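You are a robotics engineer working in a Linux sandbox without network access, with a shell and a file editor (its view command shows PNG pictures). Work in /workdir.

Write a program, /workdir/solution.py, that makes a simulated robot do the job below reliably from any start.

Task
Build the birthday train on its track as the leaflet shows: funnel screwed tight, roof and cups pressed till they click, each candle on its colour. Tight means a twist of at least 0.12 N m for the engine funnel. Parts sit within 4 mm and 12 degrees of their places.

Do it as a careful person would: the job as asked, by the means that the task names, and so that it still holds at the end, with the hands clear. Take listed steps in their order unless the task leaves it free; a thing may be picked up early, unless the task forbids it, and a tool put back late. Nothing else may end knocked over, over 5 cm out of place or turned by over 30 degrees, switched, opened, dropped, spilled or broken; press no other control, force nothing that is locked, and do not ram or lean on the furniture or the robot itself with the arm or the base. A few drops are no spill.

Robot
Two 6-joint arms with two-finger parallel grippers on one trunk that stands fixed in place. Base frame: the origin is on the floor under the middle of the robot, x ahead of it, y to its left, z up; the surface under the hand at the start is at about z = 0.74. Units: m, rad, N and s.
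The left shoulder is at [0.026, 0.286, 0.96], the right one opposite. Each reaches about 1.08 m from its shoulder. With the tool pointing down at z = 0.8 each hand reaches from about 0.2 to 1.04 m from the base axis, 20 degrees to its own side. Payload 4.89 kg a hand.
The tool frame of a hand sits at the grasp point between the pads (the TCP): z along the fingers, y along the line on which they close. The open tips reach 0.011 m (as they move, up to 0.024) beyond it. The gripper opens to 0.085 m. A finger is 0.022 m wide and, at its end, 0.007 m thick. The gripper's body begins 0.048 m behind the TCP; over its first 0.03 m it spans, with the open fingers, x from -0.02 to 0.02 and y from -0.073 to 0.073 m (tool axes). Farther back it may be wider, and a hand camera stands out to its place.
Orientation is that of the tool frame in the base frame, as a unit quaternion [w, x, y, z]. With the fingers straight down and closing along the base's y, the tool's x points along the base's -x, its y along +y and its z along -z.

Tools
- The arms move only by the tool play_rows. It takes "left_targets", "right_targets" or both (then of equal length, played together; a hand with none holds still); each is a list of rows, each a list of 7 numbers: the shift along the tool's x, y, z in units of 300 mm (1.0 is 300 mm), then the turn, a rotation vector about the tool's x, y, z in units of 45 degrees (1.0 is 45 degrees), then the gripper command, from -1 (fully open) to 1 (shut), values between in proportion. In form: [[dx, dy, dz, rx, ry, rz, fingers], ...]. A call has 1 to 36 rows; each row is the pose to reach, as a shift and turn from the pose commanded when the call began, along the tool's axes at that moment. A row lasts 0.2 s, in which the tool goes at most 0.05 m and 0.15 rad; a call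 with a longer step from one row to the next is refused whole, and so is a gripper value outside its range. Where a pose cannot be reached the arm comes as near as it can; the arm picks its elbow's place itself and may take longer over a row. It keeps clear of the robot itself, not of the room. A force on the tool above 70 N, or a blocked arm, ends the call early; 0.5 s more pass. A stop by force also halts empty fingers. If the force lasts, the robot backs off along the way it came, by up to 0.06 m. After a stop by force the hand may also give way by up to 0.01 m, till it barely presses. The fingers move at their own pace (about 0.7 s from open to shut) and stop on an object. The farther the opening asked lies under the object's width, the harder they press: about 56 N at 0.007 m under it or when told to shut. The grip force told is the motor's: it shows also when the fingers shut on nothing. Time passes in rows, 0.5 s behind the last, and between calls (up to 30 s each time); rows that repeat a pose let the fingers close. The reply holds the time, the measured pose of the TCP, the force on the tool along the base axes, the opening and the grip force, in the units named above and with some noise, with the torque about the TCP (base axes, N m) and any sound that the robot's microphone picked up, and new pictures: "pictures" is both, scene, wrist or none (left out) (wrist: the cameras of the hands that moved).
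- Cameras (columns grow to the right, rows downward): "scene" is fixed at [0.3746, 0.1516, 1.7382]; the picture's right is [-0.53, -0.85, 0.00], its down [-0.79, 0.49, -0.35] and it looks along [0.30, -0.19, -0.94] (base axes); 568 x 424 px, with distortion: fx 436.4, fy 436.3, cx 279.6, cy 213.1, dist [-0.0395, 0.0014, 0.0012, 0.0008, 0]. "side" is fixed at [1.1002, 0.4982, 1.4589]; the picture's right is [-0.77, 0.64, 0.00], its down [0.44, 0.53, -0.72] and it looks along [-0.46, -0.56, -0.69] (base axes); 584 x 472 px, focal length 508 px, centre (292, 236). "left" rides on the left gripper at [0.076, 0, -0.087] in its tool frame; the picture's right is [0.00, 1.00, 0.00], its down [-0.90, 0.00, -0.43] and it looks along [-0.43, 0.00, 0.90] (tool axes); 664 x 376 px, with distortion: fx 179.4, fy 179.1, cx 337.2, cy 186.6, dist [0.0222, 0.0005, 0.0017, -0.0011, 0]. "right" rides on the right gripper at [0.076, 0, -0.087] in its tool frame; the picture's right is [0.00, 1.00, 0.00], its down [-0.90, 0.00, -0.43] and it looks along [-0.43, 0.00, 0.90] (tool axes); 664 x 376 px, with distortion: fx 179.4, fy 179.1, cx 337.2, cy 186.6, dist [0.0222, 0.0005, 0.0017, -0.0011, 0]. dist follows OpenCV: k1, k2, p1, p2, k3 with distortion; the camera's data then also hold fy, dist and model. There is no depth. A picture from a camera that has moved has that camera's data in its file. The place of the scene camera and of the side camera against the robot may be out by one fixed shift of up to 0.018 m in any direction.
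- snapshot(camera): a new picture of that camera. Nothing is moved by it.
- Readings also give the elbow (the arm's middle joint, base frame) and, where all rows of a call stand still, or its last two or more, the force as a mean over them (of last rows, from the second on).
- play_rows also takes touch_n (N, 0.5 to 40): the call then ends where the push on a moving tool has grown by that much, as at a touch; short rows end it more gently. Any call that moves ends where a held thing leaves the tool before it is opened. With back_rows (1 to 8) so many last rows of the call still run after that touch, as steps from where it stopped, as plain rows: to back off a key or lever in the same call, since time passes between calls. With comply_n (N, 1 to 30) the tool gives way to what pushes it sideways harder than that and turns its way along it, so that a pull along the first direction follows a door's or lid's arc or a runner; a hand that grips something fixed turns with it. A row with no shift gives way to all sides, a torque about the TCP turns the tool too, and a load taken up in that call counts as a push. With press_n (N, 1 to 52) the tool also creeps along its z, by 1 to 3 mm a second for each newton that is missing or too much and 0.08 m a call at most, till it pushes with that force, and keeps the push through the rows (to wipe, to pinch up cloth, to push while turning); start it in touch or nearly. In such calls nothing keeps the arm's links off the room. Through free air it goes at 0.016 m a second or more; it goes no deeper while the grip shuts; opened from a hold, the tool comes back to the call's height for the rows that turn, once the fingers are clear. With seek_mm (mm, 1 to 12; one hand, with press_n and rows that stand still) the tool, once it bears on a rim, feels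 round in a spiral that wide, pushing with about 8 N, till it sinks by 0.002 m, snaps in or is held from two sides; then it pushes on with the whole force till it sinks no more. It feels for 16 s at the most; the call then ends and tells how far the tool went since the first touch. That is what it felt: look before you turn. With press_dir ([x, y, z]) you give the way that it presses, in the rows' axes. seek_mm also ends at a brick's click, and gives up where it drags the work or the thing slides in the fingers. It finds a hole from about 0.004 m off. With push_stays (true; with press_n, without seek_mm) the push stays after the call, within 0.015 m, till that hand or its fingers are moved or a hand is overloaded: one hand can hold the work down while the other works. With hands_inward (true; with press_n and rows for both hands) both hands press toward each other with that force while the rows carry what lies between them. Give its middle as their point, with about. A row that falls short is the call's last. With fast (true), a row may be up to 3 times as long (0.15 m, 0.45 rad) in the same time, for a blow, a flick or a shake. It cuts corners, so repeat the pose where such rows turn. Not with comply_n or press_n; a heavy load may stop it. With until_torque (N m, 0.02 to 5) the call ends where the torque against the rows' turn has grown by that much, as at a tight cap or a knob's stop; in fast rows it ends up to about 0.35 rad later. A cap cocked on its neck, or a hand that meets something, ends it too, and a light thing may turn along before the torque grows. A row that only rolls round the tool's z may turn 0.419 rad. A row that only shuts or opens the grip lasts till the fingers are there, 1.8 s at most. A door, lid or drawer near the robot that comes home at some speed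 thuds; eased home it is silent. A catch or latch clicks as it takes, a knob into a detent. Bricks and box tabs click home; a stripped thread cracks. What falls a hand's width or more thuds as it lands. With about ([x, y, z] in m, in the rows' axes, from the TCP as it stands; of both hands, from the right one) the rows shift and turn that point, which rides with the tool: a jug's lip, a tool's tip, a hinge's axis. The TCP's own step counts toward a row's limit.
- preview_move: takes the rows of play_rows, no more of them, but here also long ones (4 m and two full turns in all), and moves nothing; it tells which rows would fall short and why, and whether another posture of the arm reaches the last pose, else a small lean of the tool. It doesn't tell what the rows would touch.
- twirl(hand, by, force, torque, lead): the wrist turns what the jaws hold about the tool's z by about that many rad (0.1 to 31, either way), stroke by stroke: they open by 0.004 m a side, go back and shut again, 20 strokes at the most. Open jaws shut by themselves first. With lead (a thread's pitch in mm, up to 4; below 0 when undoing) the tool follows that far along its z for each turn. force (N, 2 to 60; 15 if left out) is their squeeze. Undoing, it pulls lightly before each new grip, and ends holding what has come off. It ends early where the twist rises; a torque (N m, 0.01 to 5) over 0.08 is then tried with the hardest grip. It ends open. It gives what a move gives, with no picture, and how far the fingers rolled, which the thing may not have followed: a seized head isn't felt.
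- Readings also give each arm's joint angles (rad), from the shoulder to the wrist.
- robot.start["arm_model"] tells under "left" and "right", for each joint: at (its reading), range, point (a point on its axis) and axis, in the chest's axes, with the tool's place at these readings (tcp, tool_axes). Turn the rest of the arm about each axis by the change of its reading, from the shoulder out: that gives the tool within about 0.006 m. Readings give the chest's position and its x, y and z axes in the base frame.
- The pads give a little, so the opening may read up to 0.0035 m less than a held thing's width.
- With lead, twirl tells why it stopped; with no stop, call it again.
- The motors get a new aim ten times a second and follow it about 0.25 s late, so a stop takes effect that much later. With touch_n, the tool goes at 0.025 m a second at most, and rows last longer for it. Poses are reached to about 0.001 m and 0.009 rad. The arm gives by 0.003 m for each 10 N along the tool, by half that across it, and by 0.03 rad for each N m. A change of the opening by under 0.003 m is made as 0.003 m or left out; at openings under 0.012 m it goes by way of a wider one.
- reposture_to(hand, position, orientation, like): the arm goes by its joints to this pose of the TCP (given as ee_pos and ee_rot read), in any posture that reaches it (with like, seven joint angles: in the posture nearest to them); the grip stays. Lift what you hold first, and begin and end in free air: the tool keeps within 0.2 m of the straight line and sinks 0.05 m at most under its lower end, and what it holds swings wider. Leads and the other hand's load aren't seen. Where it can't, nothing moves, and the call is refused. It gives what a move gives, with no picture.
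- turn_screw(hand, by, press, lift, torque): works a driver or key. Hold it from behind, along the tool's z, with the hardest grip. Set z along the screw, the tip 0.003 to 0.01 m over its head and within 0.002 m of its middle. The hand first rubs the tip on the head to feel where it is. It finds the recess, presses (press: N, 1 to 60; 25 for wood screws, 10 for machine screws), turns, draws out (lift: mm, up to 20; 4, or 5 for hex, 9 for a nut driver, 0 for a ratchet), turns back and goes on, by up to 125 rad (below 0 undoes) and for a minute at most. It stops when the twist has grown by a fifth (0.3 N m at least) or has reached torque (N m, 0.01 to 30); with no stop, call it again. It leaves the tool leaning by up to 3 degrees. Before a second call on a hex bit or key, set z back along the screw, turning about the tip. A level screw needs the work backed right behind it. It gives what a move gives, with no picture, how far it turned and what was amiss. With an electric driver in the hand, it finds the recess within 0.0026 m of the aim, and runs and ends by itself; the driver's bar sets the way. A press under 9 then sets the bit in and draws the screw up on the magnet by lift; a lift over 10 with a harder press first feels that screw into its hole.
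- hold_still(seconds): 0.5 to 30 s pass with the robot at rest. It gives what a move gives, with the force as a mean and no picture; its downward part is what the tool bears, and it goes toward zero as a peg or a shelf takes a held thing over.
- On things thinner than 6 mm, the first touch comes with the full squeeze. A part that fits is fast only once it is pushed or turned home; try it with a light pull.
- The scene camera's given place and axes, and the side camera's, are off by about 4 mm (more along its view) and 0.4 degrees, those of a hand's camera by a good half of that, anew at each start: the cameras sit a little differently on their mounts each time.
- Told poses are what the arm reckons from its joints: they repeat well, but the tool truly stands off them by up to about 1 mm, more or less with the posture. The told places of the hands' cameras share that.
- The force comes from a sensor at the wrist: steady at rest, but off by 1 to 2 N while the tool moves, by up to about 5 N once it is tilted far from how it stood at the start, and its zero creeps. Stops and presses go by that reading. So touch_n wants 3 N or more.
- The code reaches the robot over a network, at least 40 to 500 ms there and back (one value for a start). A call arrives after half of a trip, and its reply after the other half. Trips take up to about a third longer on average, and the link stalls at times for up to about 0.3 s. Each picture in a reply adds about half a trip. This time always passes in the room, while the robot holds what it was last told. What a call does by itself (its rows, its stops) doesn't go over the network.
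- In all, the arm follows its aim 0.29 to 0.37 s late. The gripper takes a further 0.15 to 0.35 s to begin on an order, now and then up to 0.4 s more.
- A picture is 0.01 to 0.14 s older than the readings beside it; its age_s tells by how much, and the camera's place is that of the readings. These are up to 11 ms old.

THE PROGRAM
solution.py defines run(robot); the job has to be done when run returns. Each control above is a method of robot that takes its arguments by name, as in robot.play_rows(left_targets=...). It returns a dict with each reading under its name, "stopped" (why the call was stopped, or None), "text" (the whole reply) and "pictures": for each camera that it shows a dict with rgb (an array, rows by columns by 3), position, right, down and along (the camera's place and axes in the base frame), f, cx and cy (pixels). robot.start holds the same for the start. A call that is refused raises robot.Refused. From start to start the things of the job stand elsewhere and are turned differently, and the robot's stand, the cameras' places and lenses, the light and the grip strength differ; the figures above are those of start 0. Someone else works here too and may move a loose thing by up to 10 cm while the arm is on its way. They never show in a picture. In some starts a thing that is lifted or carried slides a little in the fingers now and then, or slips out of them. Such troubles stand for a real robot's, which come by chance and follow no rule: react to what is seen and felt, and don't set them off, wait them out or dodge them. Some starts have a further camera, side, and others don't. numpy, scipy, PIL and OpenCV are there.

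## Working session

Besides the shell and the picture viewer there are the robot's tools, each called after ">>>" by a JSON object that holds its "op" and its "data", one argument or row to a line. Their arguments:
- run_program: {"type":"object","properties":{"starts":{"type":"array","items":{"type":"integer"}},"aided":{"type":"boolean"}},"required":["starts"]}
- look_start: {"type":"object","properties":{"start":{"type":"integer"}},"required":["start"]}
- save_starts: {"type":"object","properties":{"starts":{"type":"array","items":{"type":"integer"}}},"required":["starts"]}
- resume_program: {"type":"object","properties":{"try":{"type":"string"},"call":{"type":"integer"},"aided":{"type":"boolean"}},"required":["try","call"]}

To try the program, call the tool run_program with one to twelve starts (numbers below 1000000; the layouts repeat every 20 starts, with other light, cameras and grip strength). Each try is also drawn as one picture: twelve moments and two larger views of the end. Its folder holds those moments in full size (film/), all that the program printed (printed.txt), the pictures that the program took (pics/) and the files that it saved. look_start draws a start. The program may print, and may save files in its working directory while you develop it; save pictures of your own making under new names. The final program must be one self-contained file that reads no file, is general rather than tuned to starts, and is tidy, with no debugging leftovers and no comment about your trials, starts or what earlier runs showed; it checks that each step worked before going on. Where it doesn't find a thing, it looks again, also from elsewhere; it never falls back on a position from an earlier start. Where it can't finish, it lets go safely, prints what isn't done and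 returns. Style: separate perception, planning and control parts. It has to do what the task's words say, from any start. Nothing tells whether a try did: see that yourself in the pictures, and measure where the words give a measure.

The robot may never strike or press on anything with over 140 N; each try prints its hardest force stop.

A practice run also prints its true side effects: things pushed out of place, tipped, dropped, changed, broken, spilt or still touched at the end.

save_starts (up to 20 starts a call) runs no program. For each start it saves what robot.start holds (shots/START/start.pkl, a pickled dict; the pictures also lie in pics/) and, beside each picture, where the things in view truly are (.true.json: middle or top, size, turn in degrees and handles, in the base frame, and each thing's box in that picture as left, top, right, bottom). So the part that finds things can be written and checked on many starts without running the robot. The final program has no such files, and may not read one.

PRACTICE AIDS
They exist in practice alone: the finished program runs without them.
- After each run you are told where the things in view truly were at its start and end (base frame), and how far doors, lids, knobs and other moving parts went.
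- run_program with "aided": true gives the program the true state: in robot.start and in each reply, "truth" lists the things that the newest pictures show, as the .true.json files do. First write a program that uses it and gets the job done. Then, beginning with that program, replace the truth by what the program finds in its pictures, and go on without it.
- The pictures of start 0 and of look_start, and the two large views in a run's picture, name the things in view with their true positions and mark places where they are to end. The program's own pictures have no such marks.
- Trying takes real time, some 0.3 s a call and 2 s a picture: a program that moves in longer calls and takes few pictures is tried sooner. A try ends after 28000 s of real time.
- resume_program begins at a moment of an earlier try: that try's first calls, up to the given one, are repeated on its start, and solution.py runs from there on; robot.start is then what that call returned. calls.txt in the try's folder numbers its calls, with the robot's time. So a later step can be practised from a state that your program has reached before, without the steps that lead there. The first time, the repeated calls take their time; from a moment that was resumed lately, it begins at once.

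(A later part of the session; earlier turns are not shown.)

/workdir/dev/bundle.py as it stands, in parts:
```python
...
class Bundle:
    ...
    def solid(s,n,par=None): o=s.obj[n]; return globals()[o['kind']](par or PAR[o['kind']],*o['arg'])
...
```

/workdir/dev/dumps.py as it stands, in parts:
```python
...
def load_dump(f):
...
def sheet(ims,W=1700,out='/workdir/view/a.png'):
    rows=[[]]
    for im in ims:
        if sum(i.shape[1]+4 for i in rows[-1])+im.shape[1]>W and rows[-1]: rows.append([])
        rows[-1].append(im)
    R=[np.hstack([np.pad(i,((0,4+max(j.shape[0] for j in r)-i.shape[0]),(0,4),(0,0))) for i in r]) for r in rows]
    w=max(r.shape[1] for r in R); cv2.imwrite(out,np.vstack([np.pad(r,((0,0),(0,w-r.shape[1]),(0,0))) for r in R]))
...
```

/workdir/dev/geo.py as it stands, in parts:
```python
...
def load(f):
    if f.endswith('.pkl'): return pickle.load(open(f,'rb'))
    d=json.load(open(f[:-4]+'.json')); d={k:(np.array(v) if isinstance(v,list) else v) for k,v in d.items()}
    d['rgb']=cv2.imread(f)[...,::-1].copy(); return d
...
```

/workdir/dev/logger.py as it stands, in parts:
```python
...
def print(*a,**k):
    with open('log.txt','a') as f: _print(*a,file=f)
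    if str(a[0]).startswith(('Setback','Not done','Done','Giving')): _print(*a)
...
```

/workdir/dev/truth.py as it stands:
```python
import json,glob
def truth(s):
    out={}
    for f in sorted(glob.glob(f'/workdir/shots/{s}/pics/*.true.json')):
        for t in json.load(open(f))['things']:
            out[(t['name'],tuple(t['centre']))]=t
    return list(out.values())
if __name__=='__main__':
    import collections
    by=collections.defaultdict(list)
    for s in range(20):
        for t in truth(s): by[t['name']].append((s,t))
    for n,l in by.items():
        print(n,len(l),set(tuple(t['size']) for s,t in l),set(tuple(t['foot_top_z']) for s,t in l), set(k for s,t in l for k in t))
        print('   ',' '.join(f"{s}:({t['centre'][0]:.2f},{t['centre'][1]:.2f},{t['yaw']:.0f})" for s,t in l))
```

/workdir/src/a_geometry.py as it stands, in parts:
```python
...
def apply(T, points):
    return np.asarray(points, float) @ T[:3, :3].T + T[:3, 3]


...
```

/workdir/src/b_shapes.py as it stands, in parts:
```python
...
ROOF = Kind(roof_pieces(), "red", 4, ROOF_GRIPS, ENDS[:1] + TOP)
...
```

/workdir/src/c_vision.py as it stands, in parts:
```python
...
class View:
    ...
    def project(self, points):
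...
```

```bash
cd /workdir && cat dev/logger.py dev/drops.py dev/resume.py dev/dumps.py dev/t4.py dev/ed.py dev/mont.py dev/stat.py; ls runs | tail -30
```

```text
import pickle, time
_N=[0]
_print=print
def print(*a,**k):
    with open('log.txt','a') as f: _print(*a,file=f)
    if str(a[0]).startswith(('Setback','Not done','Done','Giving')): _print(*a)
def _f(v,k=1000,d=2): return '('+' '.join(f'{x*k:.{d}f}' for x in v)+')'
def _d(A,B):
    return _f(A[:3,3]-B[:3,3])+_f(rotvec_of(A[:3,:3]@B[:3,:3].T),57.3)
def _ov(view,placed,centre,half=70,s=3,name=''):
    pts=[]
    for i,(so,T) in enumerate(placed):
        if np.linalg.norm(apply(T,so.centre)-centre)>so.radius+.06: continue
        e=visible_edges(view,so,T,placed[:i]+placed[i+1:],most=400)
        if len(e.points): pts.append(view.project(apply(T,e.points)))
    c=view.project(np.array(centre)); lo=np.clip(c-half,0,np.maximum(view.size-2*half,0)).astype(int); hi=lo+2*half
    im=np.clip(view.rgb[lo[1]:hi[1],lo[0]:hi[0],::-1]*150,0,255).astype(np.uint8)
    im=cv2.resize(im,None,fx=s,fy=s,interpolation=cv2.INTER_CUBIC)
    for P in pts:
        for u in ((P-lo+.5)*s-.5).round().astype(int):
            if 0<=u[0]<im.shape[1] and 0<=u[1]<im.shape[0]: im[u[1],u[0]]=(0,255,0)
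    cv2.putText(im,name,(2,12),0,0.45,(0,0,255),1)
    return im
def _save(name,views,placed,centre,**k):
    _N[0]+=1
    cv2.imwrite(f'ov{_N[0]:03d}_{name.replace(" ","_")}.jpg',np.hstack([_ov(v,placed,centre,name=name,**k) for v in views]))
def _extra(hand):
    t=hand.link.reading['text'].split('\n')
    return ' | '.join(l for l in t if not l.startswith(('left','right','chest','t:'))).replace("the force on the tool changed by as much as was asked; the commanded pose now lies on the row's line, as far along as the tool got",'touch')[:300]
_fit=fit_bodies; LAST={}
def fit_bodies(views,bodies,*a,**k):
    old=[b.pose for b in bodies]; r=_fit(views,bodies,*a,**k)
    LAST['fit']=' '.join(f'm{b.match:.2f}{_d(b.pose,o)}' for b,o in zip(bodies,old)); return r
_bf=best_fit
def best_fit(views,gs,*a,**k):
    old=[b.pose for b in gs]; r=_bf(views,gs,*a,**k)
    LAST['fit']=' '.join(f'*m{b.match:.2f}{_d(b.pose,o)}' if b is r else f'm{b.match:.2f}' for b,o in zip(gs,old)); return r
def log(what,*a):
    if what=='calibrate':
        hand,target,views,e=a; print('CAL',hand.side,target.name,LAST['fit'],e is not None and _f(e[:3,3])+_f(rotvec_of(e),57.3))
    elif what=='leaflet':
        print('LEAF',a[1],LAST['fit']); _dump('leaf',[a[0]],a[2])
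    elif what=='setback':
        b=LAST['b']; b.hands=b.crew.hands; print('  SETBACK call',CALLS[0],'t',b.link.reading['t'],[(h.side,h.load and h.load.name,_f(h.pose[:3,3],1,3),h.gap,h.asked_gap) for h in b.hands],_extra(b.hands[0]))
    elif what=='survey': print('SURVEY missing',[t.name for t in a[0].missing()])
    elif what=='search':
        print('  search missing',[t.name for t in a[0].missing()]); _dump('search',[a[2]],a[0])
    elif what=='spot': print('    spot',_f(a[0],1,3),'%.3f'%a[1])
    elif what=='anyhow':
        t,views,bodies,merits,spot,world=a; o=np.argsort(merits)[::-1]
        print('  anyhow',t.name,len(views),*['%.2f/%.2f up%.2f'%(merits[k],bodies[k].match,bodies[k].pose[2,2]) for k in o[:5]],len(o) and _f(apply(bodies[o[0]].pose,t.solid.centre),1,3),'cpu %.0f'%time.process_time(),flush=True)
        _save('anyhow '+t.name,views,world.solids(t)+(bodies[o[0]].placed() if len(o) else []),spot,half=50); _dump('anyhow',views,world,(t.name,spot,len(o) and bodies[o[0]].pose))
    elif what=='move':
        if VERBOSE: print('    move',_d(a[0].pose,a[1]))
    elif what=='pick':
        part,views,seen,world=a; print('--',part.name,'seen',seen,LAST['fit'],_f(part.pose[:3,3],1,3)); _save('pick '+part.name,views,world.solids(),part.middle); _dump('pick',views,world)
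    elif what=='grip':
        hand,tr=a; print('  grip',hand.side,tr.grasp.grip.axis,'tilt %.0f gap %.1f'%(np.degrees(np.arccos(min(1,-hand.pose[2,2]))),hand.gap*1000),'F',_f(hand.force,1,1),'N',hand.link.reading[hand.side+'_grasp_force'],'' if tr.step.base else 'STOPOVER')
    elif what=='inhand':
        hand,part,bodies,body,view,world=a; d=inverse(hand.pose); c=pose(part.solid.centre)
        print('  inhand',*['%sm%.2f%s'%('*'*(b is body),b.match,_d(d@b.pose@c,part.local@c)) for b in bodies],'gap %.1f'%(hand.gap*1000)); _save('inhand '+part.name,[view],body.placed()+world.solids(part),part.middle); _dump('inhand',[view],world,hand.pose)
    elif what=='target':
        step,views,seen,world=a; print('  target',seen,LAST['fit']); _save('target '+step.part.name,views,world.solids(step.part),step.goal()[:3,3]); _dump('target',views,world)
    elif what in('felt','sought','pressed','twirled'):
        hand,T=a[:2]; r=hand.link.reading; print('  '+what,_d(hand.pose,T),'F',_f(hand.force,1,1),'M',r[hand.side+'_wrist_torque'],'gap %.1f'%(hand.gap*1000),_extra(hand))
    elif what=='placed':
        p,b,views,world=a; c=pose(p.solid.centre); print('  placed' if len(views)<3 else '  final',p.name,'m%.2f'%b.match,'REFUTED'*int(b.is_refuted),_d(inverse(world.track.pose)@b.pose@c,inverse(world.track.pose)@p.pose@c),_f((inverse(world.track.pose)@b.pose)[:2,3],d=1) if p.kind.coupling else '')
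        if len(views)<3: _save('placed '+p.name,views,world.solids(p)+b.placed(),p.middle); _dump('placed',views,world)
    elif what=='inspect':
        _dump('inspect',a[2],a[0]); _save('inspect',a[2],a[0].solids(),apply(a[0].track.pose,(.22,0,0)),half=180,s=1)
    elif what=='begin':
        b=a[0]; steps=b.steps; b.hands=b.crew.hands
        if LAST.get('call')==CALLS[0]: return
        LAST['call']=CALLS[0]; print('  t',b.link.reading['t'],'cpu %.0f'%time.process_time(),'call',CALLS[0],flush=True)
        pickle.dump(dict(world=_state(b.world),hands=[(h.arm.__dict__,h.mount,h.told_mount,h.home,h.asked_gap) for h in b.hands],
            done=[s.done for s in steps],orders=([s.part.name.split()[0] for s in steps[5:9]],[s.part.kind.colour for s in steps[:-3:-1]])),open(f'state{CALLS[0]}.pkl','wb'))
VERBOSE=0; CALLS=[0]
def _state(world): return {t.name:(getattr(t.base,'name',getattr(t.base,'side',None)),t.local,t.pose if t.known else None,t.firm,None) for t in world.things}
def _dump(name,views,world,extra=None):
    pickle.dump(dict(world=_state(world),extra=extra,views=[dict(pic=v.pic,camera=v.camera,gap=v.gap,tool=v.blockers[0][1]) for v in views]),open(f'd{_N[0]:03d}_{name}_{CALLS[0]}.pkl','wb'))
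_view=Hand.view
def _view2(s):
    v=_view(s); p=s.link.reading['pictures'][s.side]; v.pic={k:p[k] for k in('f','fy','cx','cy','dist')}; v.pic['png']=cv2.imencode('.jpg',p['rgb'],[1,97,cv2.IMWRITE_JPEG_SAMPLING_FACTOR,cv2.IMWRITE_JPEG_SAMPLING_FACTOR_444])[1]; v.gap=s.gap; return v
Hand.view=_view2
_call=Link.call
def _call2(s,name,**k):
    r=_call(s,name,**k); CALLS[0]+=1
    if 'heard' in r['text'] and 'snap' not in r['text']: print('   HEARD',[l for l in r['text'].split('\n') if 'heard' in l],'call',CALLS[0])
    return r
Link.call=_call2
_bi=Builder.__init__
def _bi2(s,robot): _bi(s,robot); LAST['b']=s
Builder.__init__=_bi2
# practice only: let parts fall on the way, to exercise the recovery
_rng=np.random.default_rng(); _dropped=set(); _deliver=Builder.deliver
def _deliver2(s,tr):
    step,hand=tr.step,tr.hand; part=step.part
    if part.name.split()[-1] in DROP or part.name in DROP:
      if part not in _dropped and step.base and _rng.random()<PDROP:
        _dropped.add(part); goal=raised(tr.place.tool,tr.place.lift)
        cs=hand.arm.route(hand.pose,goal,hand.spread,s.crew.obstacles(hand),hand.load); path=[]; last=hand.pose
        for c in cs: path+=hand.arm.between(last,c,.01); last=c
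        T=path[int(len(path)*_rng.uniform(*WHERE))]
        for k in range(40):
            d=unit(T[:3,2]+_rng.normal(0,TILT,3)*(1,1,0)); U=hand.arm.tool_pose(T[:3,3]+(0,0,.002*k),d,hand.arm.slack_and_roll(T)[1])
            if d[2]<-.5 and s.crew.is_clear(hand,U): T=U; break
        s.crew.bring(hand,T); print('DROP',part.name,_f(part.middle,1,3),'up %.2f'%part.pose[2,2])
        part.put(part.pose); hand.load=None; hand.set_gap(min(hand.gap+.02,.085))
        raise Setback(f'practice drop of the {part.name}')
    return _deliver(s,tr)
Builder.deliver=_deliver2
_co=Builder.carry_out
def _wt(s):
    for step in s.steps:
        log("begin", s)
        if not step.done:
            try: persist(functools.partial(s.carry_out, step), functools.partial(s.recover, step))
            except Setback:
                print('Giving up on',step.part.name); s.let_go()
                if step.part.kind.coupling or step.part.kind is CUP: raise
    raise Setback('end of practice')
Builder.work_through=_wt
ATTEMPTS=4
def _bi3(b,robot):
    st=pickle.load(open(STATE,'rb')); CALLS[0]=int(STATE.split('state')[-1][:-4]); LAST['b']=b
    b.link,b.world=Link(robot),World(); b.crew=Crew.__new__(Crew); b.crew.world=b.world; b.crew.hands=[]
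    for side,(arm,mount,told,home,gap) in zip(('left','right'),st['hands']):
        h=Hand.__new__(Hand); h.link,h.side,h.mount,h.told_mount,h.home,h.asked_gap,h.load=b.link,side,mount,told,home,gap,None
        h.arm=Arm.__new__(Arm); h.arm.__dict__.update(arm); b.crew.hands.append(h)
    b.scout=Scout(b.crew,b.world); b.planner=Planner(b.world,b.crew.hands); N={t.name:t for t in b.world.things}; built={}
    for n,(base,local,_,firm,bt) in st['world'].items():
        t=N[n]; t.base,t.local,t.firm=N.get(base),local,firm; built[n]=bt
    steps=steps_of(b.world,*st['orders'])
    for s,d in zip(steps,st.get('done') or [built[s.part.name] for s in steps]): s.done=s.seated=bool(d)
    b.steps,b.taken_from=[],None; b.prepare=lambda:steps
Builder.__init__=_bi3
exec(open('/workdir/dev/lib2.py').read())
def log(*a): pass
class FakeHand:
    known=True; base=None; firm=False
    def __init__(s,T): s.pose=T
def load_dump(f):
    d=pickle.load(open(f,'rb')); w=World(); N={t.name:t for t in w.things}
    held=None; views=[]
    for n,(base,local,P,firm,built) in d['world'].items():
        t=N[n]; t.base,t.local,t.firm=N.get(base),local,firm
        if base in('left','right'): t.base=FakeHand(P@inverse(local)); held=t
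    for v in d['views']:
        p=dict(v['pic']); p['rgb']=cv2.imdecode(p['png'],1)
        V=View(p,v['camera'],[(finger_shapes(round(v['gap']/MM)),v['tool'])]); V.tool=v['tool']; V.gap=v['gap']
        if held: V.blockers.append((held.solid,v['tool']@held.local))
        views.append(V)
    return w,N,views,held
def fv(v,k=1000,d=2): return '('+' '.join(f'{x*k:.{d}f}' for x in v)+')'
def dd(A,B): return fv(A[:3,3]-B[:3,3])+fv(rotvec_of(A[:3,:3]@B[:3,:3].T),57.3)
def diag(view,bodies,others,s=2,name='',half=None):
    """green: inlier, yellow: found off, red: not found"""
    im=cv2.resize(np.clip(view.rgb[...,::-1]*150,0,255).astype(np.uint8),None,fx=s,fy=s,interpolation=cv2.INTER_CUBIC); allp=[]
    for b,v,T,e in body_edges([view],bodies,others):
        P=bodies[b].pose@T; found,w=find_edges(view,e,P,2.5); px=view.project(apply(P,e.points)); miss=np.linalg.norm(found-px,axis=1); allp.append(px)
        for p,m,ww,sd in zip(px,miss,w,e.sides):
            u=((p+.5)*s-.5).round().astype(int)
            c=(0,0,255) if ww<.04 else (0,255,0) if m<.9 else (0,255,255)
            if sd[0]==sd[1]: c=(255,100,0) if c!=(0,255,0) else (255,255,0)
            im[u[1]:u[1]+2,u[0]:u[0]+2]=c
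    if allp:
        a=np.vstack(allp); lo=np.maximum((a.min(0)-12)*s,0).astype(int); hi=((a.max(0)+12)*s).astype(int); im=im[lo[1]:hi[1],lo[0]:hi[0]].copy()
    cv2.putText(im,name,(2,12),0,0.45,(0,0,255),1)
    return im
def sheet(ims,W=1700,out='/workdir/view/a.png'):
    rows=[[]]
    for im in ims:
        if sum(i.shape[1]+4 for i in rows[-1])+im.shape[1]>W and rows[-1]: rows.append([])
        rows[-1].append(im)
    R=[np.hstack([np.pad(i,((0,4+max(j.shape[0] for j in r)-i.shape[0]),(0,4),(0,0))) for i in r]) for r in rows]
    w=max(r.shape[1] for r in R); cv2.imwrite(out,np.vstack([np.pad(r,((0,0),(0,w-r.shape[1]),(0,0))) for r in R]))
def group_body(w,t,unc=None,focus=None):
    g=w.firm_group(t); return Body([(x.solid,inverse(g[0].pose)@x.pose) for x in g],g[0].pose,ON_TABLE if unc is None else unc,focus=focus),g
class FH:
    load=None
    def __init__(s,side,arm): s.side=side; s.arm=Arm.__new__(Arm); s.arm.__dict__.update(arm)
    def is_above(s,T): return False
def load_state(f):
    st=pickle.load(open(f,'rb')); w=World(); N={t.name:t for t in w.things}
    for n,(base,local,P,firm,built) in st['world'].items():
        t=N[n]; t.base,t.local,t.firm=N.get(base),local,firm
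    H=[FH(s,h[0]) for s,h in zip(('left','right'),st['hands'])]
    return w,N,H,steps_of(w,*st['orders'])
tl=lambda T:round(np.degrees(np.arccos(np.clip(-T[2,2],-1,1))))
# Monte Carlo of the planner: t4.py mode seed n [part indices]
exec(open('/workdir/dev/dumps.py').read())
import collections
mode=sys.argv[1]; rng=np.random.default_rng(int(sys.argv[2])); n=int(sys.argv[3]); ks=list(map(int,sys.argv[4:])) or list(range(19))
F={}
for f in sorted([min(glob.glob(d+'/state*.pkl'),key=lambda f:int(f.split('state')[1][:-4])) for d in glob.glob('runs/01[5-9]_start*')+glob.glob('runs/02*_start*') if glob.glob(d+'/state[23][0-9].pkl')]): F[int(f.split('start')[1].split('/')[0])%20]=f
res=collections.defaultdict(list)
def solve(P,step):
    out=[]; t0=time.process_time()
    for i in range(5):
        try: p=P.plan(step)
        except Setback: out.append('!!'); break
        out.append(f"{p.hand.side[0]}{p.grasp.grip.axis}{p.grasp.grip.width:.0f}p{p.grasp.penalty:.0f}:{tl(p.pick.tool)}/{tl(p.place.tool)}")
        if p.step is step: break
        p.step.part.put(p.place.part,p.step.base)
    else: out.append('!!loop')
    return out,time.process_time()-t0
if mode=='plain':
    for L in sorted(F):
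        w,N,H,steps=load_state(F[L]); P=Planner(w,H); o=[]; T=0
        for s in steps:
            out,t=solve(P,s); T+=t; s.part.put(s.goal(),s.base)
            if len(out)>1 or not out[0].endswith('p0:0/0'): o.append(s.part.name+' '+'>'.join(out))
        print(L,round(T),o,flush=True)
    sys.exit()
for i in range(n):
    L=rng.choice(sorted(F)); k=ks[i%len(ks)]; w,N,H,steps=load_state(F[L]); P=Planner(w,H)
    for s in steps[:k]: s.part.put(s.goal(),s.base)
    s=steps[k]; t=s.part
    if mode=='move' and t.base: continue
    for _ in range(200):
        a=rng.uniform(0,7); r=rng.uniform(.04,.1); ri=0
        if mode=='any':
            side=rng.choice([-1,1]); c=apply(w.leaflet.pose,(.217+side*(.217+rng.uniform(.02,.16)),rng.uniform(-.08,.16),0))
            if t.base: t=t.base
            T=pose((0,0,.74),turn_z(a if t not in w.racks else heading(t.pose)+rng.uniform(-.4,.4))); T=shifted(T,(c-apply(T,t.solid.centre))*(1,1,0))
            if min(np.linalg.norm((c-h.arm.base)[:2]) for h in H)>1.03 or touches(t.solid,T,[(o.solid,o.pose) for o in w.things if o is not t and o.base is not t],.015): continue
            break
        elif mode=='move': T=nudged(t.pose,np.array([r*np.cos(a),r*np.sin(a),0,0,0,rng.uniform(-.3,.3)]),t.middle)
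        else:
            ri=rng.integers(1,len(t.kind.rests)); c=t.middle+rng.uniform(0,1)*(s.goal()[:3,3]-t.middle)+rng.normal(0,.02,3)
            T=pose((0,0,.74),turn_z(a))@t.kind.rests[ri]; T=shifted(T,(c-apply(T,t.solid.centre))*(1,1,0))
        c=apply(T,t.solid.centre)
        if not touches(t.solid,T,w.solids(t),.003) and .36<c[0]<1.1 and -.56<c[1]<.5: break
    else: continue
    t.put(T); out,tt=solve(P,s); t=s.part; name=t.name.split()[-1] if 'cup' not in t.name else 'cup'
    res[name,ri].append(('!!' not in out[-1],len(out),tt))
    if '!!' in out[-1] or tt>25 or '-v' in mode: print(i,L,t.name,ri,apply(inverse(w.leaflet.pose),c)[:2].round(3),c.round(3),round(heading(T)/DEG),out,round(tt,1),flush=True)
    if '!!' in out[-1]: pickle.dump((F[L],k,T),open(f'/tmp/fail_{mode}_{sys.argv[2]}_{i}.pkl','wb'))
for k,v in sorted(res.items()): v=np.array(v,float); print(k,'n',len(v),'ok',int(v[:,0].sum()),'transfers %.1f'%v[:,1].mean(),'cpu %.1f max %.1f'%(v[:,2].mean(),v[:,2].max()))
def sub(f,a,b,n=1):
    f='/workdir/src/'+f if '/' not in f else f
    s=open(f).read(); assert s.count(a)>=1,(f,a); open(f,'w').write(s.replace(a,b) if n==0 else s.replace(a,b,n))
def between(f,a,b,new):
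    f='/workdir/src/'+f if '/' not in f else f
    s=open(f).read(); i=s.index(a); j=s.index(b,i) if b else len(s); open(f,'w').write(s[:i]+new+s[j:])
import sys,glob,cv2,numpy as np
sys.path.insert(0,'/workdir/dev')
# mont.py run width pattern...
run=sys.argv[1]; W=int(sys.argv[2]); sc=float(sys.argv[3]); fs=[f for p in sys.argv[4:] for f in sorted(glob.glob(f'/workdir/runs/{run}/*{p}*.jpg'))]
rows=[[]]
for f in fs:
    im=cv2.resize(cv2.imread(f),None,fx=sc,fy=sc,interpolation=cv2.INTER_AREA)
    if sum(i.shape[1] for i in rows[-1])+im.shape[1]>W and rows[-1]: rows.append([])
    rows[-1].append(im)
R=[np.hstack([np.pad(i,((0,max(j.shape[0] for j in r)-i.shape[0]),(0,0),(0,0))) for i in r]) for r in rows]
w=max(r.shape[1] for r in R); cv2.imwrite('/workdir/view/a.png',np.vstack([np.pad(r,((0,0),(0,w-r.shape[1]),(0,0))) for r in R]))
import sys,re,glob,collections,numpy as np
S=collections.defaultdict(list)
for f in [f for p in sys.argv[1:] for f in sorted(glob.glob(f'/workdir/runs/{p}*/log.txt'))]:
    part=None
    for l in open(f):
        m=re.match(r'-- (.*) seen',l)
        if m: part=m.group(1).split()[-1] if not m.group(1).startswith('cup') else 'cup'; S[part,'pick'].append(float(re.search(r'\*m([\d.]+)',l).group(1)))
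        elif l.startswith('  inhand'): S[part,'inhand'].append(float(re.search(r'\*m([\d.]+)',l).group(1)))
        elif l.startswith('  target'): S[part,'target'].append(min(map(float,re.findall(r' m([\d.]+)',l))))
        elif l.startswith('  placed'): S[part,'placed'].append(float(re.search(r' m([\d.]+)',l).group(1)))
        elif 'heard: snap' in l: S[part,'snapF'].append(float(re.search(r'F \(\S+ \S+ (\S+)\)',l).group(1)))
        elif l.startswith('  sought'): S[part,'sought'].append(float(re.search(r'\(\S+ \S+ (\S+?)\)',l).group(1)))
for p in dict.fromkeys(k[0] for k in S):
    print(f'{p:8s}',' | '.join(f'{k[1]} n{len(v)} {min(v):.2f} {np.median(v):.2f} {max(v):.2f}' for k,v in S.items() if k[0]==p))
016_start11
016_start12
016_start13
016_start7
016_start8
016_start9
017_start10
017_start12
017_start14
017_start15
017_start16
017_start17
018_start14
018_start15
018_start17
018_start18
018_start19
018_start6
019_start18
019_start20
019_start21
019_start22
019_start23
019_start24
019_start25
019_start26
019_start27
019_start28
020_start10
020_start2
```

```bash
cd /workdir && grep -H "Setback" runs/0{09,1}*/log.txt 2>/dev/null | grep -v practice | sed 's/runs\///; s/\/log.txt//' | cut -c1-150; cat dev/lib2.py
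```

```text
017_start12:Setback: no grasp brings the chassis to its place
017_start12:Setback: no grasp brings the chassis to its place
017_start12:Setback: no grasp brings the chassis to its place
017_start12:Setback: no grasp brings the chassis to its place
017_start12:Setback: no grasp brings the chassis to its place
017_start12:Setback: no grasp brings the chassis to its place
017_start17:Setback: the chassis slipped out of the fingers
017_start17:Setback: no grasp brings the boiler to its place
017_start17:Setback: no grasp brings the boiler to its place
017_start17:Setback: no grasp brings the boiler to its place
017_start17:Setback: no grasp brings the boiler to its place
017_start17:Setback: no grasp brings the boiler to its place
017_start17:Setback: no grasp brings the boiler to its place
018_start18:Setback: no grasp brings the cab to its place
018_start18:Setback: no grasp brings the cab to its place
018_start18:Setback: no grasp brings the cab to its place
018_start18:Setback: no grasp brings the cab to its place
018_start18:Setback: no grasp brings the cab to its place
018_start18:Setback: no grasp brings the cab to its place
019_start20:Setback: the pink wagon slipped out of the fingers
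019_start20:Setback: the pink wagon does not sit in its place
019_start20:Setback: the pink wagon does not sit in its place
019_start22:Setback: the yellow wagon slipped out of the fingers
019_start23:Setback: the cup 4 is not where it was
019_start23:Setback: the cup 4 is not where it was
019_start23:Setback: the cup 4 is not where it was
019_start23:Setback: the cup 4 does not sit in its place
019_start23:Setback: the cup 4 is not where it was
019_start24:Setback: the boiler slipped out of the fingers
019_start24:Setback: the boiler does not sit well in the fingers
019_start24:Setback: the boiler does not go in
019_start24:Setback: the number does not sit in its place
019_start24:Setback: the number is not to be seen
019_start24:Setback: the number is not to be seen
019_start24:Setback: the number is not to be seen
019_start24:Setback: the number is not to be seen
019_start24:Setback: the number is not to be seen
019_start27:Setback: the cup 4 does not sit in its place
019_start27:Setback: the cup 4 is not where it was
019_start27:Setback: the cup 4 is not where it was
019_start27:Setback: the cup 4 is not where it was
019_start28:Setback: the teal wagon slipped out of the fingers
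019_start28:Setback: the teal wagon slipped out of the fingers
import sys,glob,pickle,time; sys.path.insert(0,'/workdir/dev')
for f in sorted(glob.glob('/workdir/src/*.py')):
    exec(compile(open(f).read(),f,'exec'))
from geo import load,tile,ortho
from truth import truth
np.set_printoptions(suppress=True,linewidth=200,precision=4)
def camT(p):
    R=np.column_stack([p['right'],p['down'],p['along']]); u,_,vt=np.linalg.svd(R); return pose(p['position'],u@vt)
def oldview(f,hand):
    p=load(f); v=View(p,camT(p))
    v.blockers=[(finger_shapes(round(p[h+'_gap']*1000),4 if h==hand else 3),pose(*p[h+'_pose'])) for h in('left','right')]
    v.name=f; return v
def overlay(view,placed,s=2,crop=None,name=''):
    pts=[]
    for i,(so,T) in enumerate(placed):
        e=visible_edges(view,so,T,placed[:i]+placed[i+1:],most=500)
        if len(e.points): pts.append(view.project(apply(T,e.points)))
    lo=np.zeros(2,int); hi=view.size
    if crop is not None:
        c=view.project(np.array(crop[0])); lo=np.clip(c-crop[1],0,np.maximum(view.size-2*crop[1],0)).astype(int); hi=lo+2*crop[1]
    im=np.clip(view.rgb[lo[1]:hi[1],lo[0]:hi[0],::-1]*150,0,255).astype(np.uint8)
    im=cv2.resize(im,None,fx=s,fy=s,interpolation=cv2.INTER_CUBIC)
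    for P in pts:
        for u in ((P-lo+.5)*s-.5).round().astype(int):
            if 0<=u[0]<im.shape[1] and 0<=u[1]<im.shape[0]: im[u[1],u[0]]=(0,255,0)
    cv2.putText(im,name,(2,12),0,0.45,(0,0,255),1)
    return im
```

```bash
cd /workdir && for r in runs/019_start*; do grep -B4 -A3 "slipped out" $r/log.txt | cut -c1-260; done | head -80
```

```text
  pressed (0.46 -1.05 -0.37)(0.01 -0.46 -0.03) F (-4.1 0.4 19.7) M [0.14, 0.24, 0.0] gap 0.0 heard: snap
  t 309.3 cpu 31 call 98
-- pink wagon seen True *m0.86(-0.02 -0.27 -0.56)(0.12 -0.06 -0.19) m0.86 m0.68 (0.675 -0.013 0.740)
  grip right y tilt 0 gap 46.7 F (-0.3 0.4 0.1) N 53.5 
Setback: the pink wagon slipped out of the fingers
  SETBACK call 106 t 325.9 [('left', None, '(0.417 0.518 1.071)', 0.0, 0), ('right', 'pink wagon', '(0.716 0.048 0.863)', 0.0392, 0.038)] stopped in row 5 (right hand): the held thing left the tool; the commanded pose is now the measured one
  search missing []
-- pink wagon seen True *m0.90(1.03 -0.31 0.28)(0.34 -0.09 0.97) m0.90 m0.67 (0.651 0.000 0.768)
  placed teal wagon m0.82  (-0.10 -0.36 0.32)(0.31 0.45 -0.20) (242.3 -0.1)
  t 364.2 cpu 37 call 126
-- yellow wagon seen True *m0.87(-0.56 0.38 1.27)(0.20 0.11 0.19) m0.86 m0.67 (0.565 -0.410 0.740)
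  grip right y tilt 0 gap 46.8 F (-0.8 -0.9 -0.2) N 48.3 
Setback: the yellow wagon slipped out of the fingers
  SETBACK call 134 t 380.2 [('left', None, '(0.419 0.519 1.072)', 0.0, 0), ('right', 'yellow wagon', '(0.771 -0.237 0.823)', 0.0392, 0.038)] stopped in row 7 (right hand): the held thing left the tool; the commanded pose is now the measured one
  search missing []
-- yellow wagon seen True *m0.89(0.37 0.61 0.40)(0.23 0.03 -0.31) m0.89 m0.72 (0.661 -0.317 0.740)
  placed cab m0.84  (0.22 -1.09 0.66)(-0.29 0.32 0.03) 
  t 128.4 cpu 25 call 49
-- boiler seen True *m0.86(0.88 0.37 -0.89)(0.17 -0.17 0.61) m0.85 m0.55 (0.538 0.327 0.740)
  grip left y tilt 0 gap 32.7 F (0.2 -0.2 0.4) N 42.5 
Setback: the boiler slipped out of the fingers
  SETBACK call 56 t 142.5 [('left', 'boiler', '(0.684 0.280 0.842)', 0.0235, 0.024), ('right', None, '(0.420 -0.520 1.069)', 0.0853, 0.085)] stopped in row 14 (left hand): the held thing left the tool; the commanded pose is now the measured one
  search missing []
-- boiler seen True *m0.70(-0.60 -2.11 -2.70)(3.66 -7.05 4.02) m0.70 m0.67 m0.40 (0.692 0.241 0.771)
  placed pink wagon m0.76  (0.77 0.52 0.43)(0.59 -0.35 -0.04) (164.2 1.2)
  t 336.6 cpu 36 call 111
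-- teal wagon seen True m0.85 *m0.85(0.11 0.56 0.57)(0.03 0.04 0.38) m0.65 (0.684 0.196 0.741)
  grip left y tilt 0 gap 46.8 F (-0.1 -0.1 0.1) N 45.9 
Setback: the teal wagon slipped out of the fingers
  SETBACK call 118 t 350.5 [('left', 'teal wagon', '(0.684 0.196 0.788)', 0.0378, 0.038), ('right', None, '(0.421 -0.522 1.068)', 0.085, 0.085)] stopped in row 2 (left hand): the held thing left the tool; the commanded pose is now the measured one
  search missing []
-- teal wagon seen True *m0.82(-0.25 0.20 1.23)(-0.01 -0.00 0.31) m0.82 m0.64 (0.687 0.202 0.741)
  grip left y tilt 0 gap 47.2 F (-0.3 -0.8 -0.3) N 46.7 
   HEARD ['heard: thud'] call 128
Setback: the teal wagon slipped out of the fingers
  SETBACK call 128 t 368.9 [('left', 'teal wagon', '(0.691 0.198 0.879)', 0.0378, 0.038), ('right', None, '(0.421 -0.522 1.068)', 0.085, 0.085)] heard: thud | stopped in row 5 (left hand): the held thing left the tool; the commanded pose is now the measured on
  search missing []
-- teal wagon seen True *m0.84(0.47 0.07 0.61)(-0.01 -0.04 -0.37) m0.84 m0.64 (0.683 0.205 0.741)
```

```bash
cd /workdir && export OMP_NUM_THREADS=1 && ls runs/020_start*/d*anyhow* | head -50; grep -h "anyhow\|DROP" runs/020_start*/log.txt | cut -c1-170
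```

```text
runs/020_start10/d003_anyhow_45.pkl
runs/020_start10/d004_anyhow_50.pkl
runs/020_start10/d008_anyhow_67.pkl
runs/020_start10/d012_anyhow_85.pkl
runs/020_start10/d018_anyhow_117.pkl
runs/020_start10/d022_anyhow_135.pkl
runs/020_start10/d026_anyhow_153.pkl
runs/020_start10/d032_anyhow_186.pkl
runs/020_start10/d041_anyhow_232.pkl
runs/020_start10/d045_anyhow_251.pkl
runs/020_start10/d050_anyhow_284.pkl
runs/020_start10/d054_anyhow_302.pkl
runs/020_start10/d060_anyhow_340.pkl
runs/020_start10/d070_anyhow_388.pkl
runs/020_start10/d080_anyhow_435.pkl
runs/020_start10/d081_anyhow_441.pkl
runs/020_start10/d082_anyhow_447.pkl
runs/020_start2/d002_anyhow_44.pkl
runs/020_start2/d006_anyhow_68.pkl
runs/020_start2/d007_anyhow_68.pkl
runs/020_start2/d012_anyhow_89.pkl
runs/020_start2/d018_anyhow_122.pkl
runs/020_start2/d024_anyhow_152.pkl
runs/020_start2/d028_anyhow_169.pkl
runs/020_start2/d033_anyhow_190.pkl
runs/020_start2/d039_anyhow_223.pkl
runs/020_start2/d043_anyhow_242.pkl
runs/020_start2/d048_anyhow_269.pkl
runs/020_start2/d054_anyhow_310.pkl
runs/020_start2/d058_anyhow_327.pkl
runs/020_start2/d069_anyhow_371.pkl
runs/020_start2/d080_anyhow_420.pkl
runs/020_start2/d090_anyhow_485.pkl
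runs/020_start2/d092_anyhow_499.pkl
runs/020_start2/d093_anyhow_505.pkl
DROP chassis (0.706 0.167 0.830) up 0.98
  anyhow chassis 5 0.11/0.02 up0.55 0.10/0.06 up0.69 0.07/0.04 up0.34 0.01/0.04 up-0.48 -0.08/0.04 up0.49 (0.770 0.259 0.804) cpu 47
  anyhow chassis 5 1.66/0.87 up-0.39 1.12/0.57 up-0.39 0.84/0.34 up0.15 0.70/0.23 up0.05 0.60/0.15 up1.00 (0.622 0.179 0.756) cpu 67
  anyhow chassis 5 1.65/0.87 up-0.39 1.65/0.87 up-0.39 1.14/0.57 up-0.39 0.86/0.36 up0.16 0.78/0.31 up0.18 (0.601 0.119 0.756) cpu 95
  anyhow chassis 5 1.79/0.86 up1.00 1.69/0.86 up1.00 1.23/0.50 up1.00 1.13/0.50 up1.00 0.50/0.15 up-0.41 (0.601 0.120 0.774) cpu 118
DROP cab (0.740 0.225 0.852) up 0.90
  anyhow cab 5 1.64/0.83 up-1.00 1.39/0.59 up1.00 1.29/0.58 up1.00 0.86/0.27 up-0.01 0.82/0.25 up0.00 (0.865 0.234 0.760) cpu 133
  anyhow cab 5 1.79/0.92 up-1.00 1.61/0.76 up1.00 1.49/0.73 up1.00 0.90/0.31 up0.14 0.88/0.32 up-0.02 (0.600 0.180 0.760) cpu 154
  anyhow cab 5 1.77/0.92 up-0.00 1.22/0.59 up0.00 0.76/0.30 up0.05 0.66/0.15 up1.00 0.53/0.22 up-0.96 (0.600 0.180 0.757) cpu 173
DROP boiler (0.763 0.308 0.868) up 0.90
  anyhow boiler 5 1.69/0.82 up1.00 1.58/0.81 up1.00 1.29/0.82 up-1.00 1.27/0.60 up-0.25 1.25/0.61 up0.24 (0.716 0.286 0.758) cpu 194
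DROP funnel (0.610 0.340 0.840) up 0.86
  anyhow funnel 5 1.73/0.96 up0.16 1.72/0.95 up0.17 0.97/0.44 up-0.28 0.96/0.43 up-0.19 0.88/0.36 up-0.58 (0.607 0.241 0.752) cpu 207
  anyhow funnel 5 1.87/0.97 up1.00 1.87/0.97 up1.00 1.77/0.96 up1.00 1.77/0.97 up1.00 1.13/0.53 up-0.79 (0.580 0.079 0.754) cpu 226
DROP roof (0.645 0.203 0.886) up 0.88
  anyhow roof 5 1.91/0.98 up-1.00 1.90/0.98 up1.00 1.05/0.38 up0.77 0.96/0.32 up0.62 0.89/0.29 up-0.57 (0.587 0.258 0.747) cpu 239
  anyhow roof 5 1.86/0.95 up-0.00 1.86/0.95 up-0.00 1.32/0.56 up-0.09 0.98/0.30 up0.18 0.81/0.27 up0.58 (0.581 0.201 0.761) cpu 256
DROP pink wagon (0.703 0.014 0.862) up 0.92
  anyhow pink wagon 5 1.67/0.90 up1.00 1.47/0.76 up1.00 0.99/0.38 up-1.00 0.84/0.26 up-0.93 0.80/0.23 up-0.99 (0.700 0.011 0.768) cpu 283
DROP yellow wagon (0.617 -0.040 0.815) up 0.75
  anyhow yellow wagon 5 1.78/0.86 up1.00 1.68/0.85 up1.00 1.53/0.69 up1.00 1.43/0.69 up1.00 1.13/0.44 up-1.00 (0.631 -0.091 0.754) cpu 308
DROP cup 1 (0.629 -0.049 0.809) up 0.86
  anyhow cup 1 5 1.75/0.85 up-1.00 1.73/0.83 up-1.00 0.91/0.45 up-0.71 0.90/0.46 up-0.67 0.80/0.41 up0.01 (0.652 -0.102 0.750) cpu 324
  anyhow cup 1 5 1.76/0.86 up-1.00 1.75/0.86 up-1.00 1.75/0.85 up-1.00 1.74/0.84 up-1.00 0.96/0.53 up-0.70 (0.652 -0.102 0.750) cpu 339
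  anyhow cup 1 5 1.75/0.85 up-1.00 1.74/0.84 up-1.00 1.29/0.57 up-0.91 1.10/0.54 up-0.78 1.00/0.53 up-0.73 (0.652 -0.102 0.750) cpu 355
DROP chassis (0.639 0.089 0.829) up 0.83
  anyhow chassis 5 1.54/0.81 up-0.39 1.12/0.56 up-0.39 0.83/0.34 up0.17 0.78/0.33 up0.17 0.72/0.31 up-0.04 (0.633 -0.023 0.756) cpu 44
  anyhow chassis 5 0.38/0.02 up1.00 0.33/0.02 up1.00 0.31/0.04 up-0.04 0.30/0.08 up0.82 0.30/0.04 up0.98 (0.760 0.130 0.774) cpu 71
  anyhow chassis 5 1.65/0.86 up-0.39 1.14/0.57 up-0.39 0.85/0.35 up0.17 0.78/0.33 up-0.15 0.77/0.30 up0.18 (0.600 0.120 0.756) cpu 90
  anyhow chassis 5 1.78/0.84 up1.00 1.69/0.84 up1.00 1.23/0.51 up1.00 1.13/0.50 up1.00 0.29/0.19 up-0.55 (0.599 0.120 0.774) cpu 114
DROP cab (0.686 0.148 0.850) up 0.60
  anyhow cab 5 1.71/0.91 up-0.01 1.12/0.54 up-0.00 0.67/0.22 up0.07 0.53/0.28 up0.18 0.46/0.21 up0.51 (0.664 0.089 0.757) cpu 130
DROP boiler (0.819 0.145 0.867) up 0.92
  anyhow boiler 5 1.79/0.90 up-0.63 1.77/0.89 up-0.61 1.51/0.76 up0.64 1.44/0.75 up-0.88 1.43/0.66 up-0.25 (0.841 0.113 0.754) cpu 150
  anyhow boiler 5 1.64/0.80 up-0.11 1.47/0.69 up0.11 1.41/0.61 up-0.70 1.37/0.59 up-0.49 1.25/0.60 up-0.86 (0.600 0.121 0.756) cpu 169
  anyhow boiler 5 1.73/0.79 up1.00 1.62/0.78 up1.00 1.35/0.63 up-0.35 1.33/0.62 up-0.56 1.31/0.80 up-1.00 (0.600 0.120 0.758) cpu 186
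DROP funnel (0.707 0.203 0.838) up 0.90
  anyhow funnel 5 1.50/0.88 up0.16 0.85/0.43 up-0.38 0.75/0.44 up0.59 0.69/0.32 up-0.98 0.65/0.27 up0.70 (0.707 0.369 0.752) cpu 196
  anyhow funnel 5 1.95/0.97 up1.00 1.95/0.97 up1.00 1.85/0.97 up1.00 1.85/0.97 up1.00 1.12/0.52 up-0.77 (0.599 0.164 0.754) cpu 213
DROP roof (0.651 0.107 0.883) up 1.00
  anyhow roof 5 1.98/0.94 up1.00 1.98/0.94 up1.00 1.88/0.95 up1.00 1.88/0.95 up1.00 1.60/0.94 up-1.00 (0.641 0.110 0.747) cpu 225
DROP pink wagon (0.536 -0.079 0.862) up 0.92
  anyhow pink wagon 5 1.66/0.87 up-1.00 1.30/0.64 up-1.00 0.96/0.46 up-0.98 0.96/0.24 up1.00 0.86/0.20 up1.00 (0.618 -0.090 0.754) cpu 254
  anyhow pink wagon 5 1.68/0.89 up-0.00 1.28/0.68 up-0.00 0.93/0.36 up-0.33 0.84/0.30 up-0.42 0.66/0.19 up-0.98 (0.456 -0.103 0.763) cpu 300
DROP yellow wagon (0.706 -0.263 0.811) up 0.99
  anyhow yellow wagon 5 1.67/0.89 up0.97 1.47/0.76 up0.96 1.26/0.46 up1.00 1.07/0.45 up-0.96 0.99/0.40 up-0.97 (0.686 -0.271 0.759) cpu 330
DROP cup 1 (0.725 -0.110 0.816) up 0.68
  anyhow cup 1 5 1.78/0.82 up1.00 1.68/0.81 up1.00 1.67/0.80 up1.00 1.36/0.60 up-0.88 1.36/0.62 up-0.80 (0.655 -0.079 0.750) cpu 347
  anyhow cup 3 5 1.06/0.53 up-0.04 0.99/0.46 up0.54 0.91/0.36 up-0.03 0.90/0.36 up-1.00 0.89/0.38 up0.69 (0.760 -0.234 0.752) cpu 375
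  anyhow cup 3 5 1.29/0.77 up0.62 0.94/0.48 up0.35 0.91/0.46 up-0.89 0.90/0.45 up-0.73 0.86/0.40 up-0.56 (0.708 -0.112 0.764) cpu 393
  anyhow cup 3 5 1.30/0.79 up0.63 1.29/0.77 up0.63 0.90/0.47 up-0.33 0.90/0.44 up-0.70 0.89/0.46 up-0.87 (0.708 -0.112 0.763) cpu 411
```

```bash
cd /workdir && export OMP_NUM_THREADS=1 && cat > /tmp/r1.py <<'E'
exec(open('/workdir/dev/dumps.py').read())
ims=[]
for f in ['runs/020_start10/d032_anyhow_186.pkl','runs/020_start10/d041_anyhow_232.pkl','runs/020_start10/d045_anyhow_251.pkl']:
    d=pickle.load(open(f,'rb')); w,N,views,_=load_dump(f); name,spot,P=d['extra']; print(name)
    if name!='roof': continue
    for v in views:
        c=v.project(apply(P,ROOF.solid.centre)).astype(int); im=np.clip(v.rgb[max(c[1]-35,0):c[1]+35,max(c[0]-35,0):c[0]+35,::-1]*150,0,255).astype(np.uint8)
        ims.append(cv2.resize(im,None,fx=4,fy=4,interpolation=cv2.INTER_CUBIC))
sheet(ims,1450)
E
python /tmp/r1.py
```

```text
boiler
funnel
funnelTraceback (most recent call last):
  File "/tmp/r1.py", line 9, in <module>
    sheet(ims,1450)
    ~~~~~^^^^^^^^^^
  File "<string>", line 39, in sheet
    return _nx.concatenate(arrs, 1, dtype=dtype, casting=casting)
           ~~~~~~~~~~~~~~~^^^^^^^^^^^^^^^^^^^^^^^^^^^^^^^^^^^^^^^
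ValueError: need at least one array to concatenate
```

View /workdir/view/a.png

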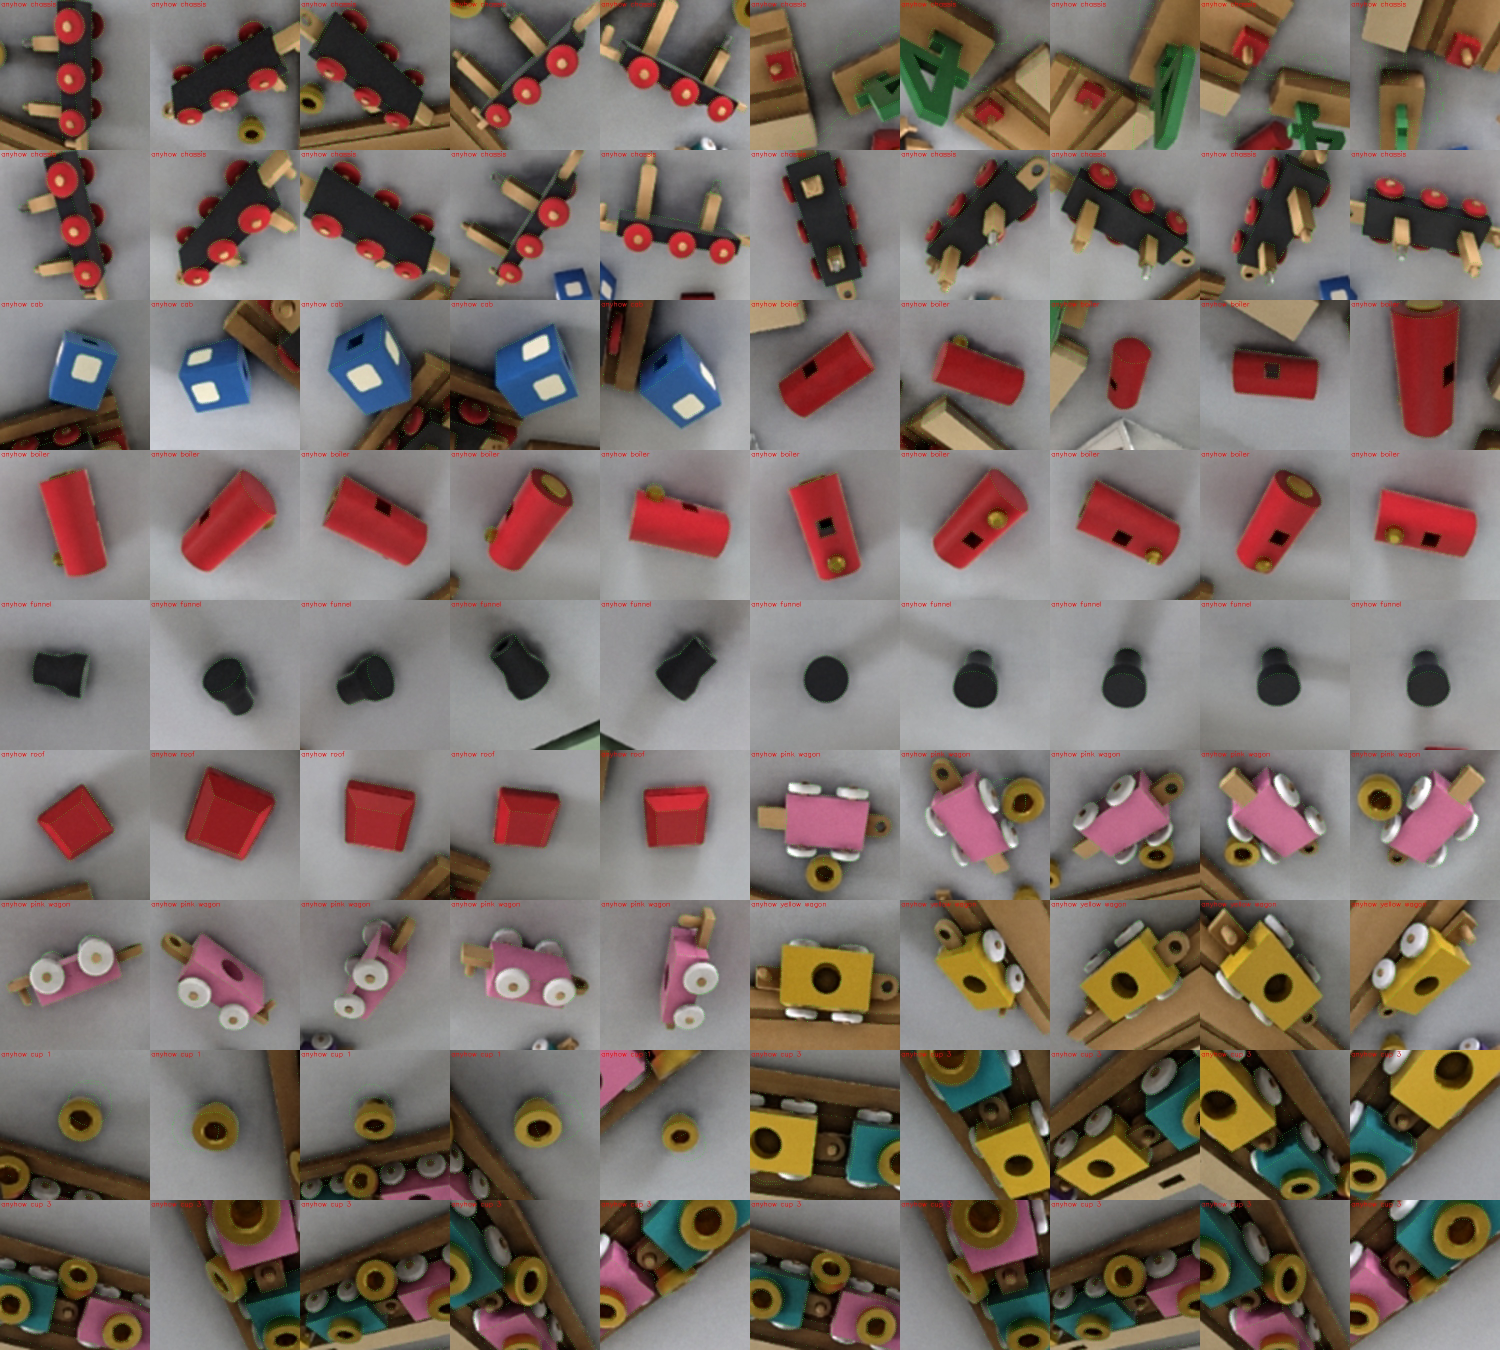

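```bash
cd /workdir && export OMP_NUM_THREADS=1 && sed -i "s#for f in \[.*\]:#for f in sorted(glob.glob('runs/020_start10/d*anyhow*')):#; s#; print(name)##" /tmp/r1.py && python /tmp/r1.py
```

```text
(no output)
```

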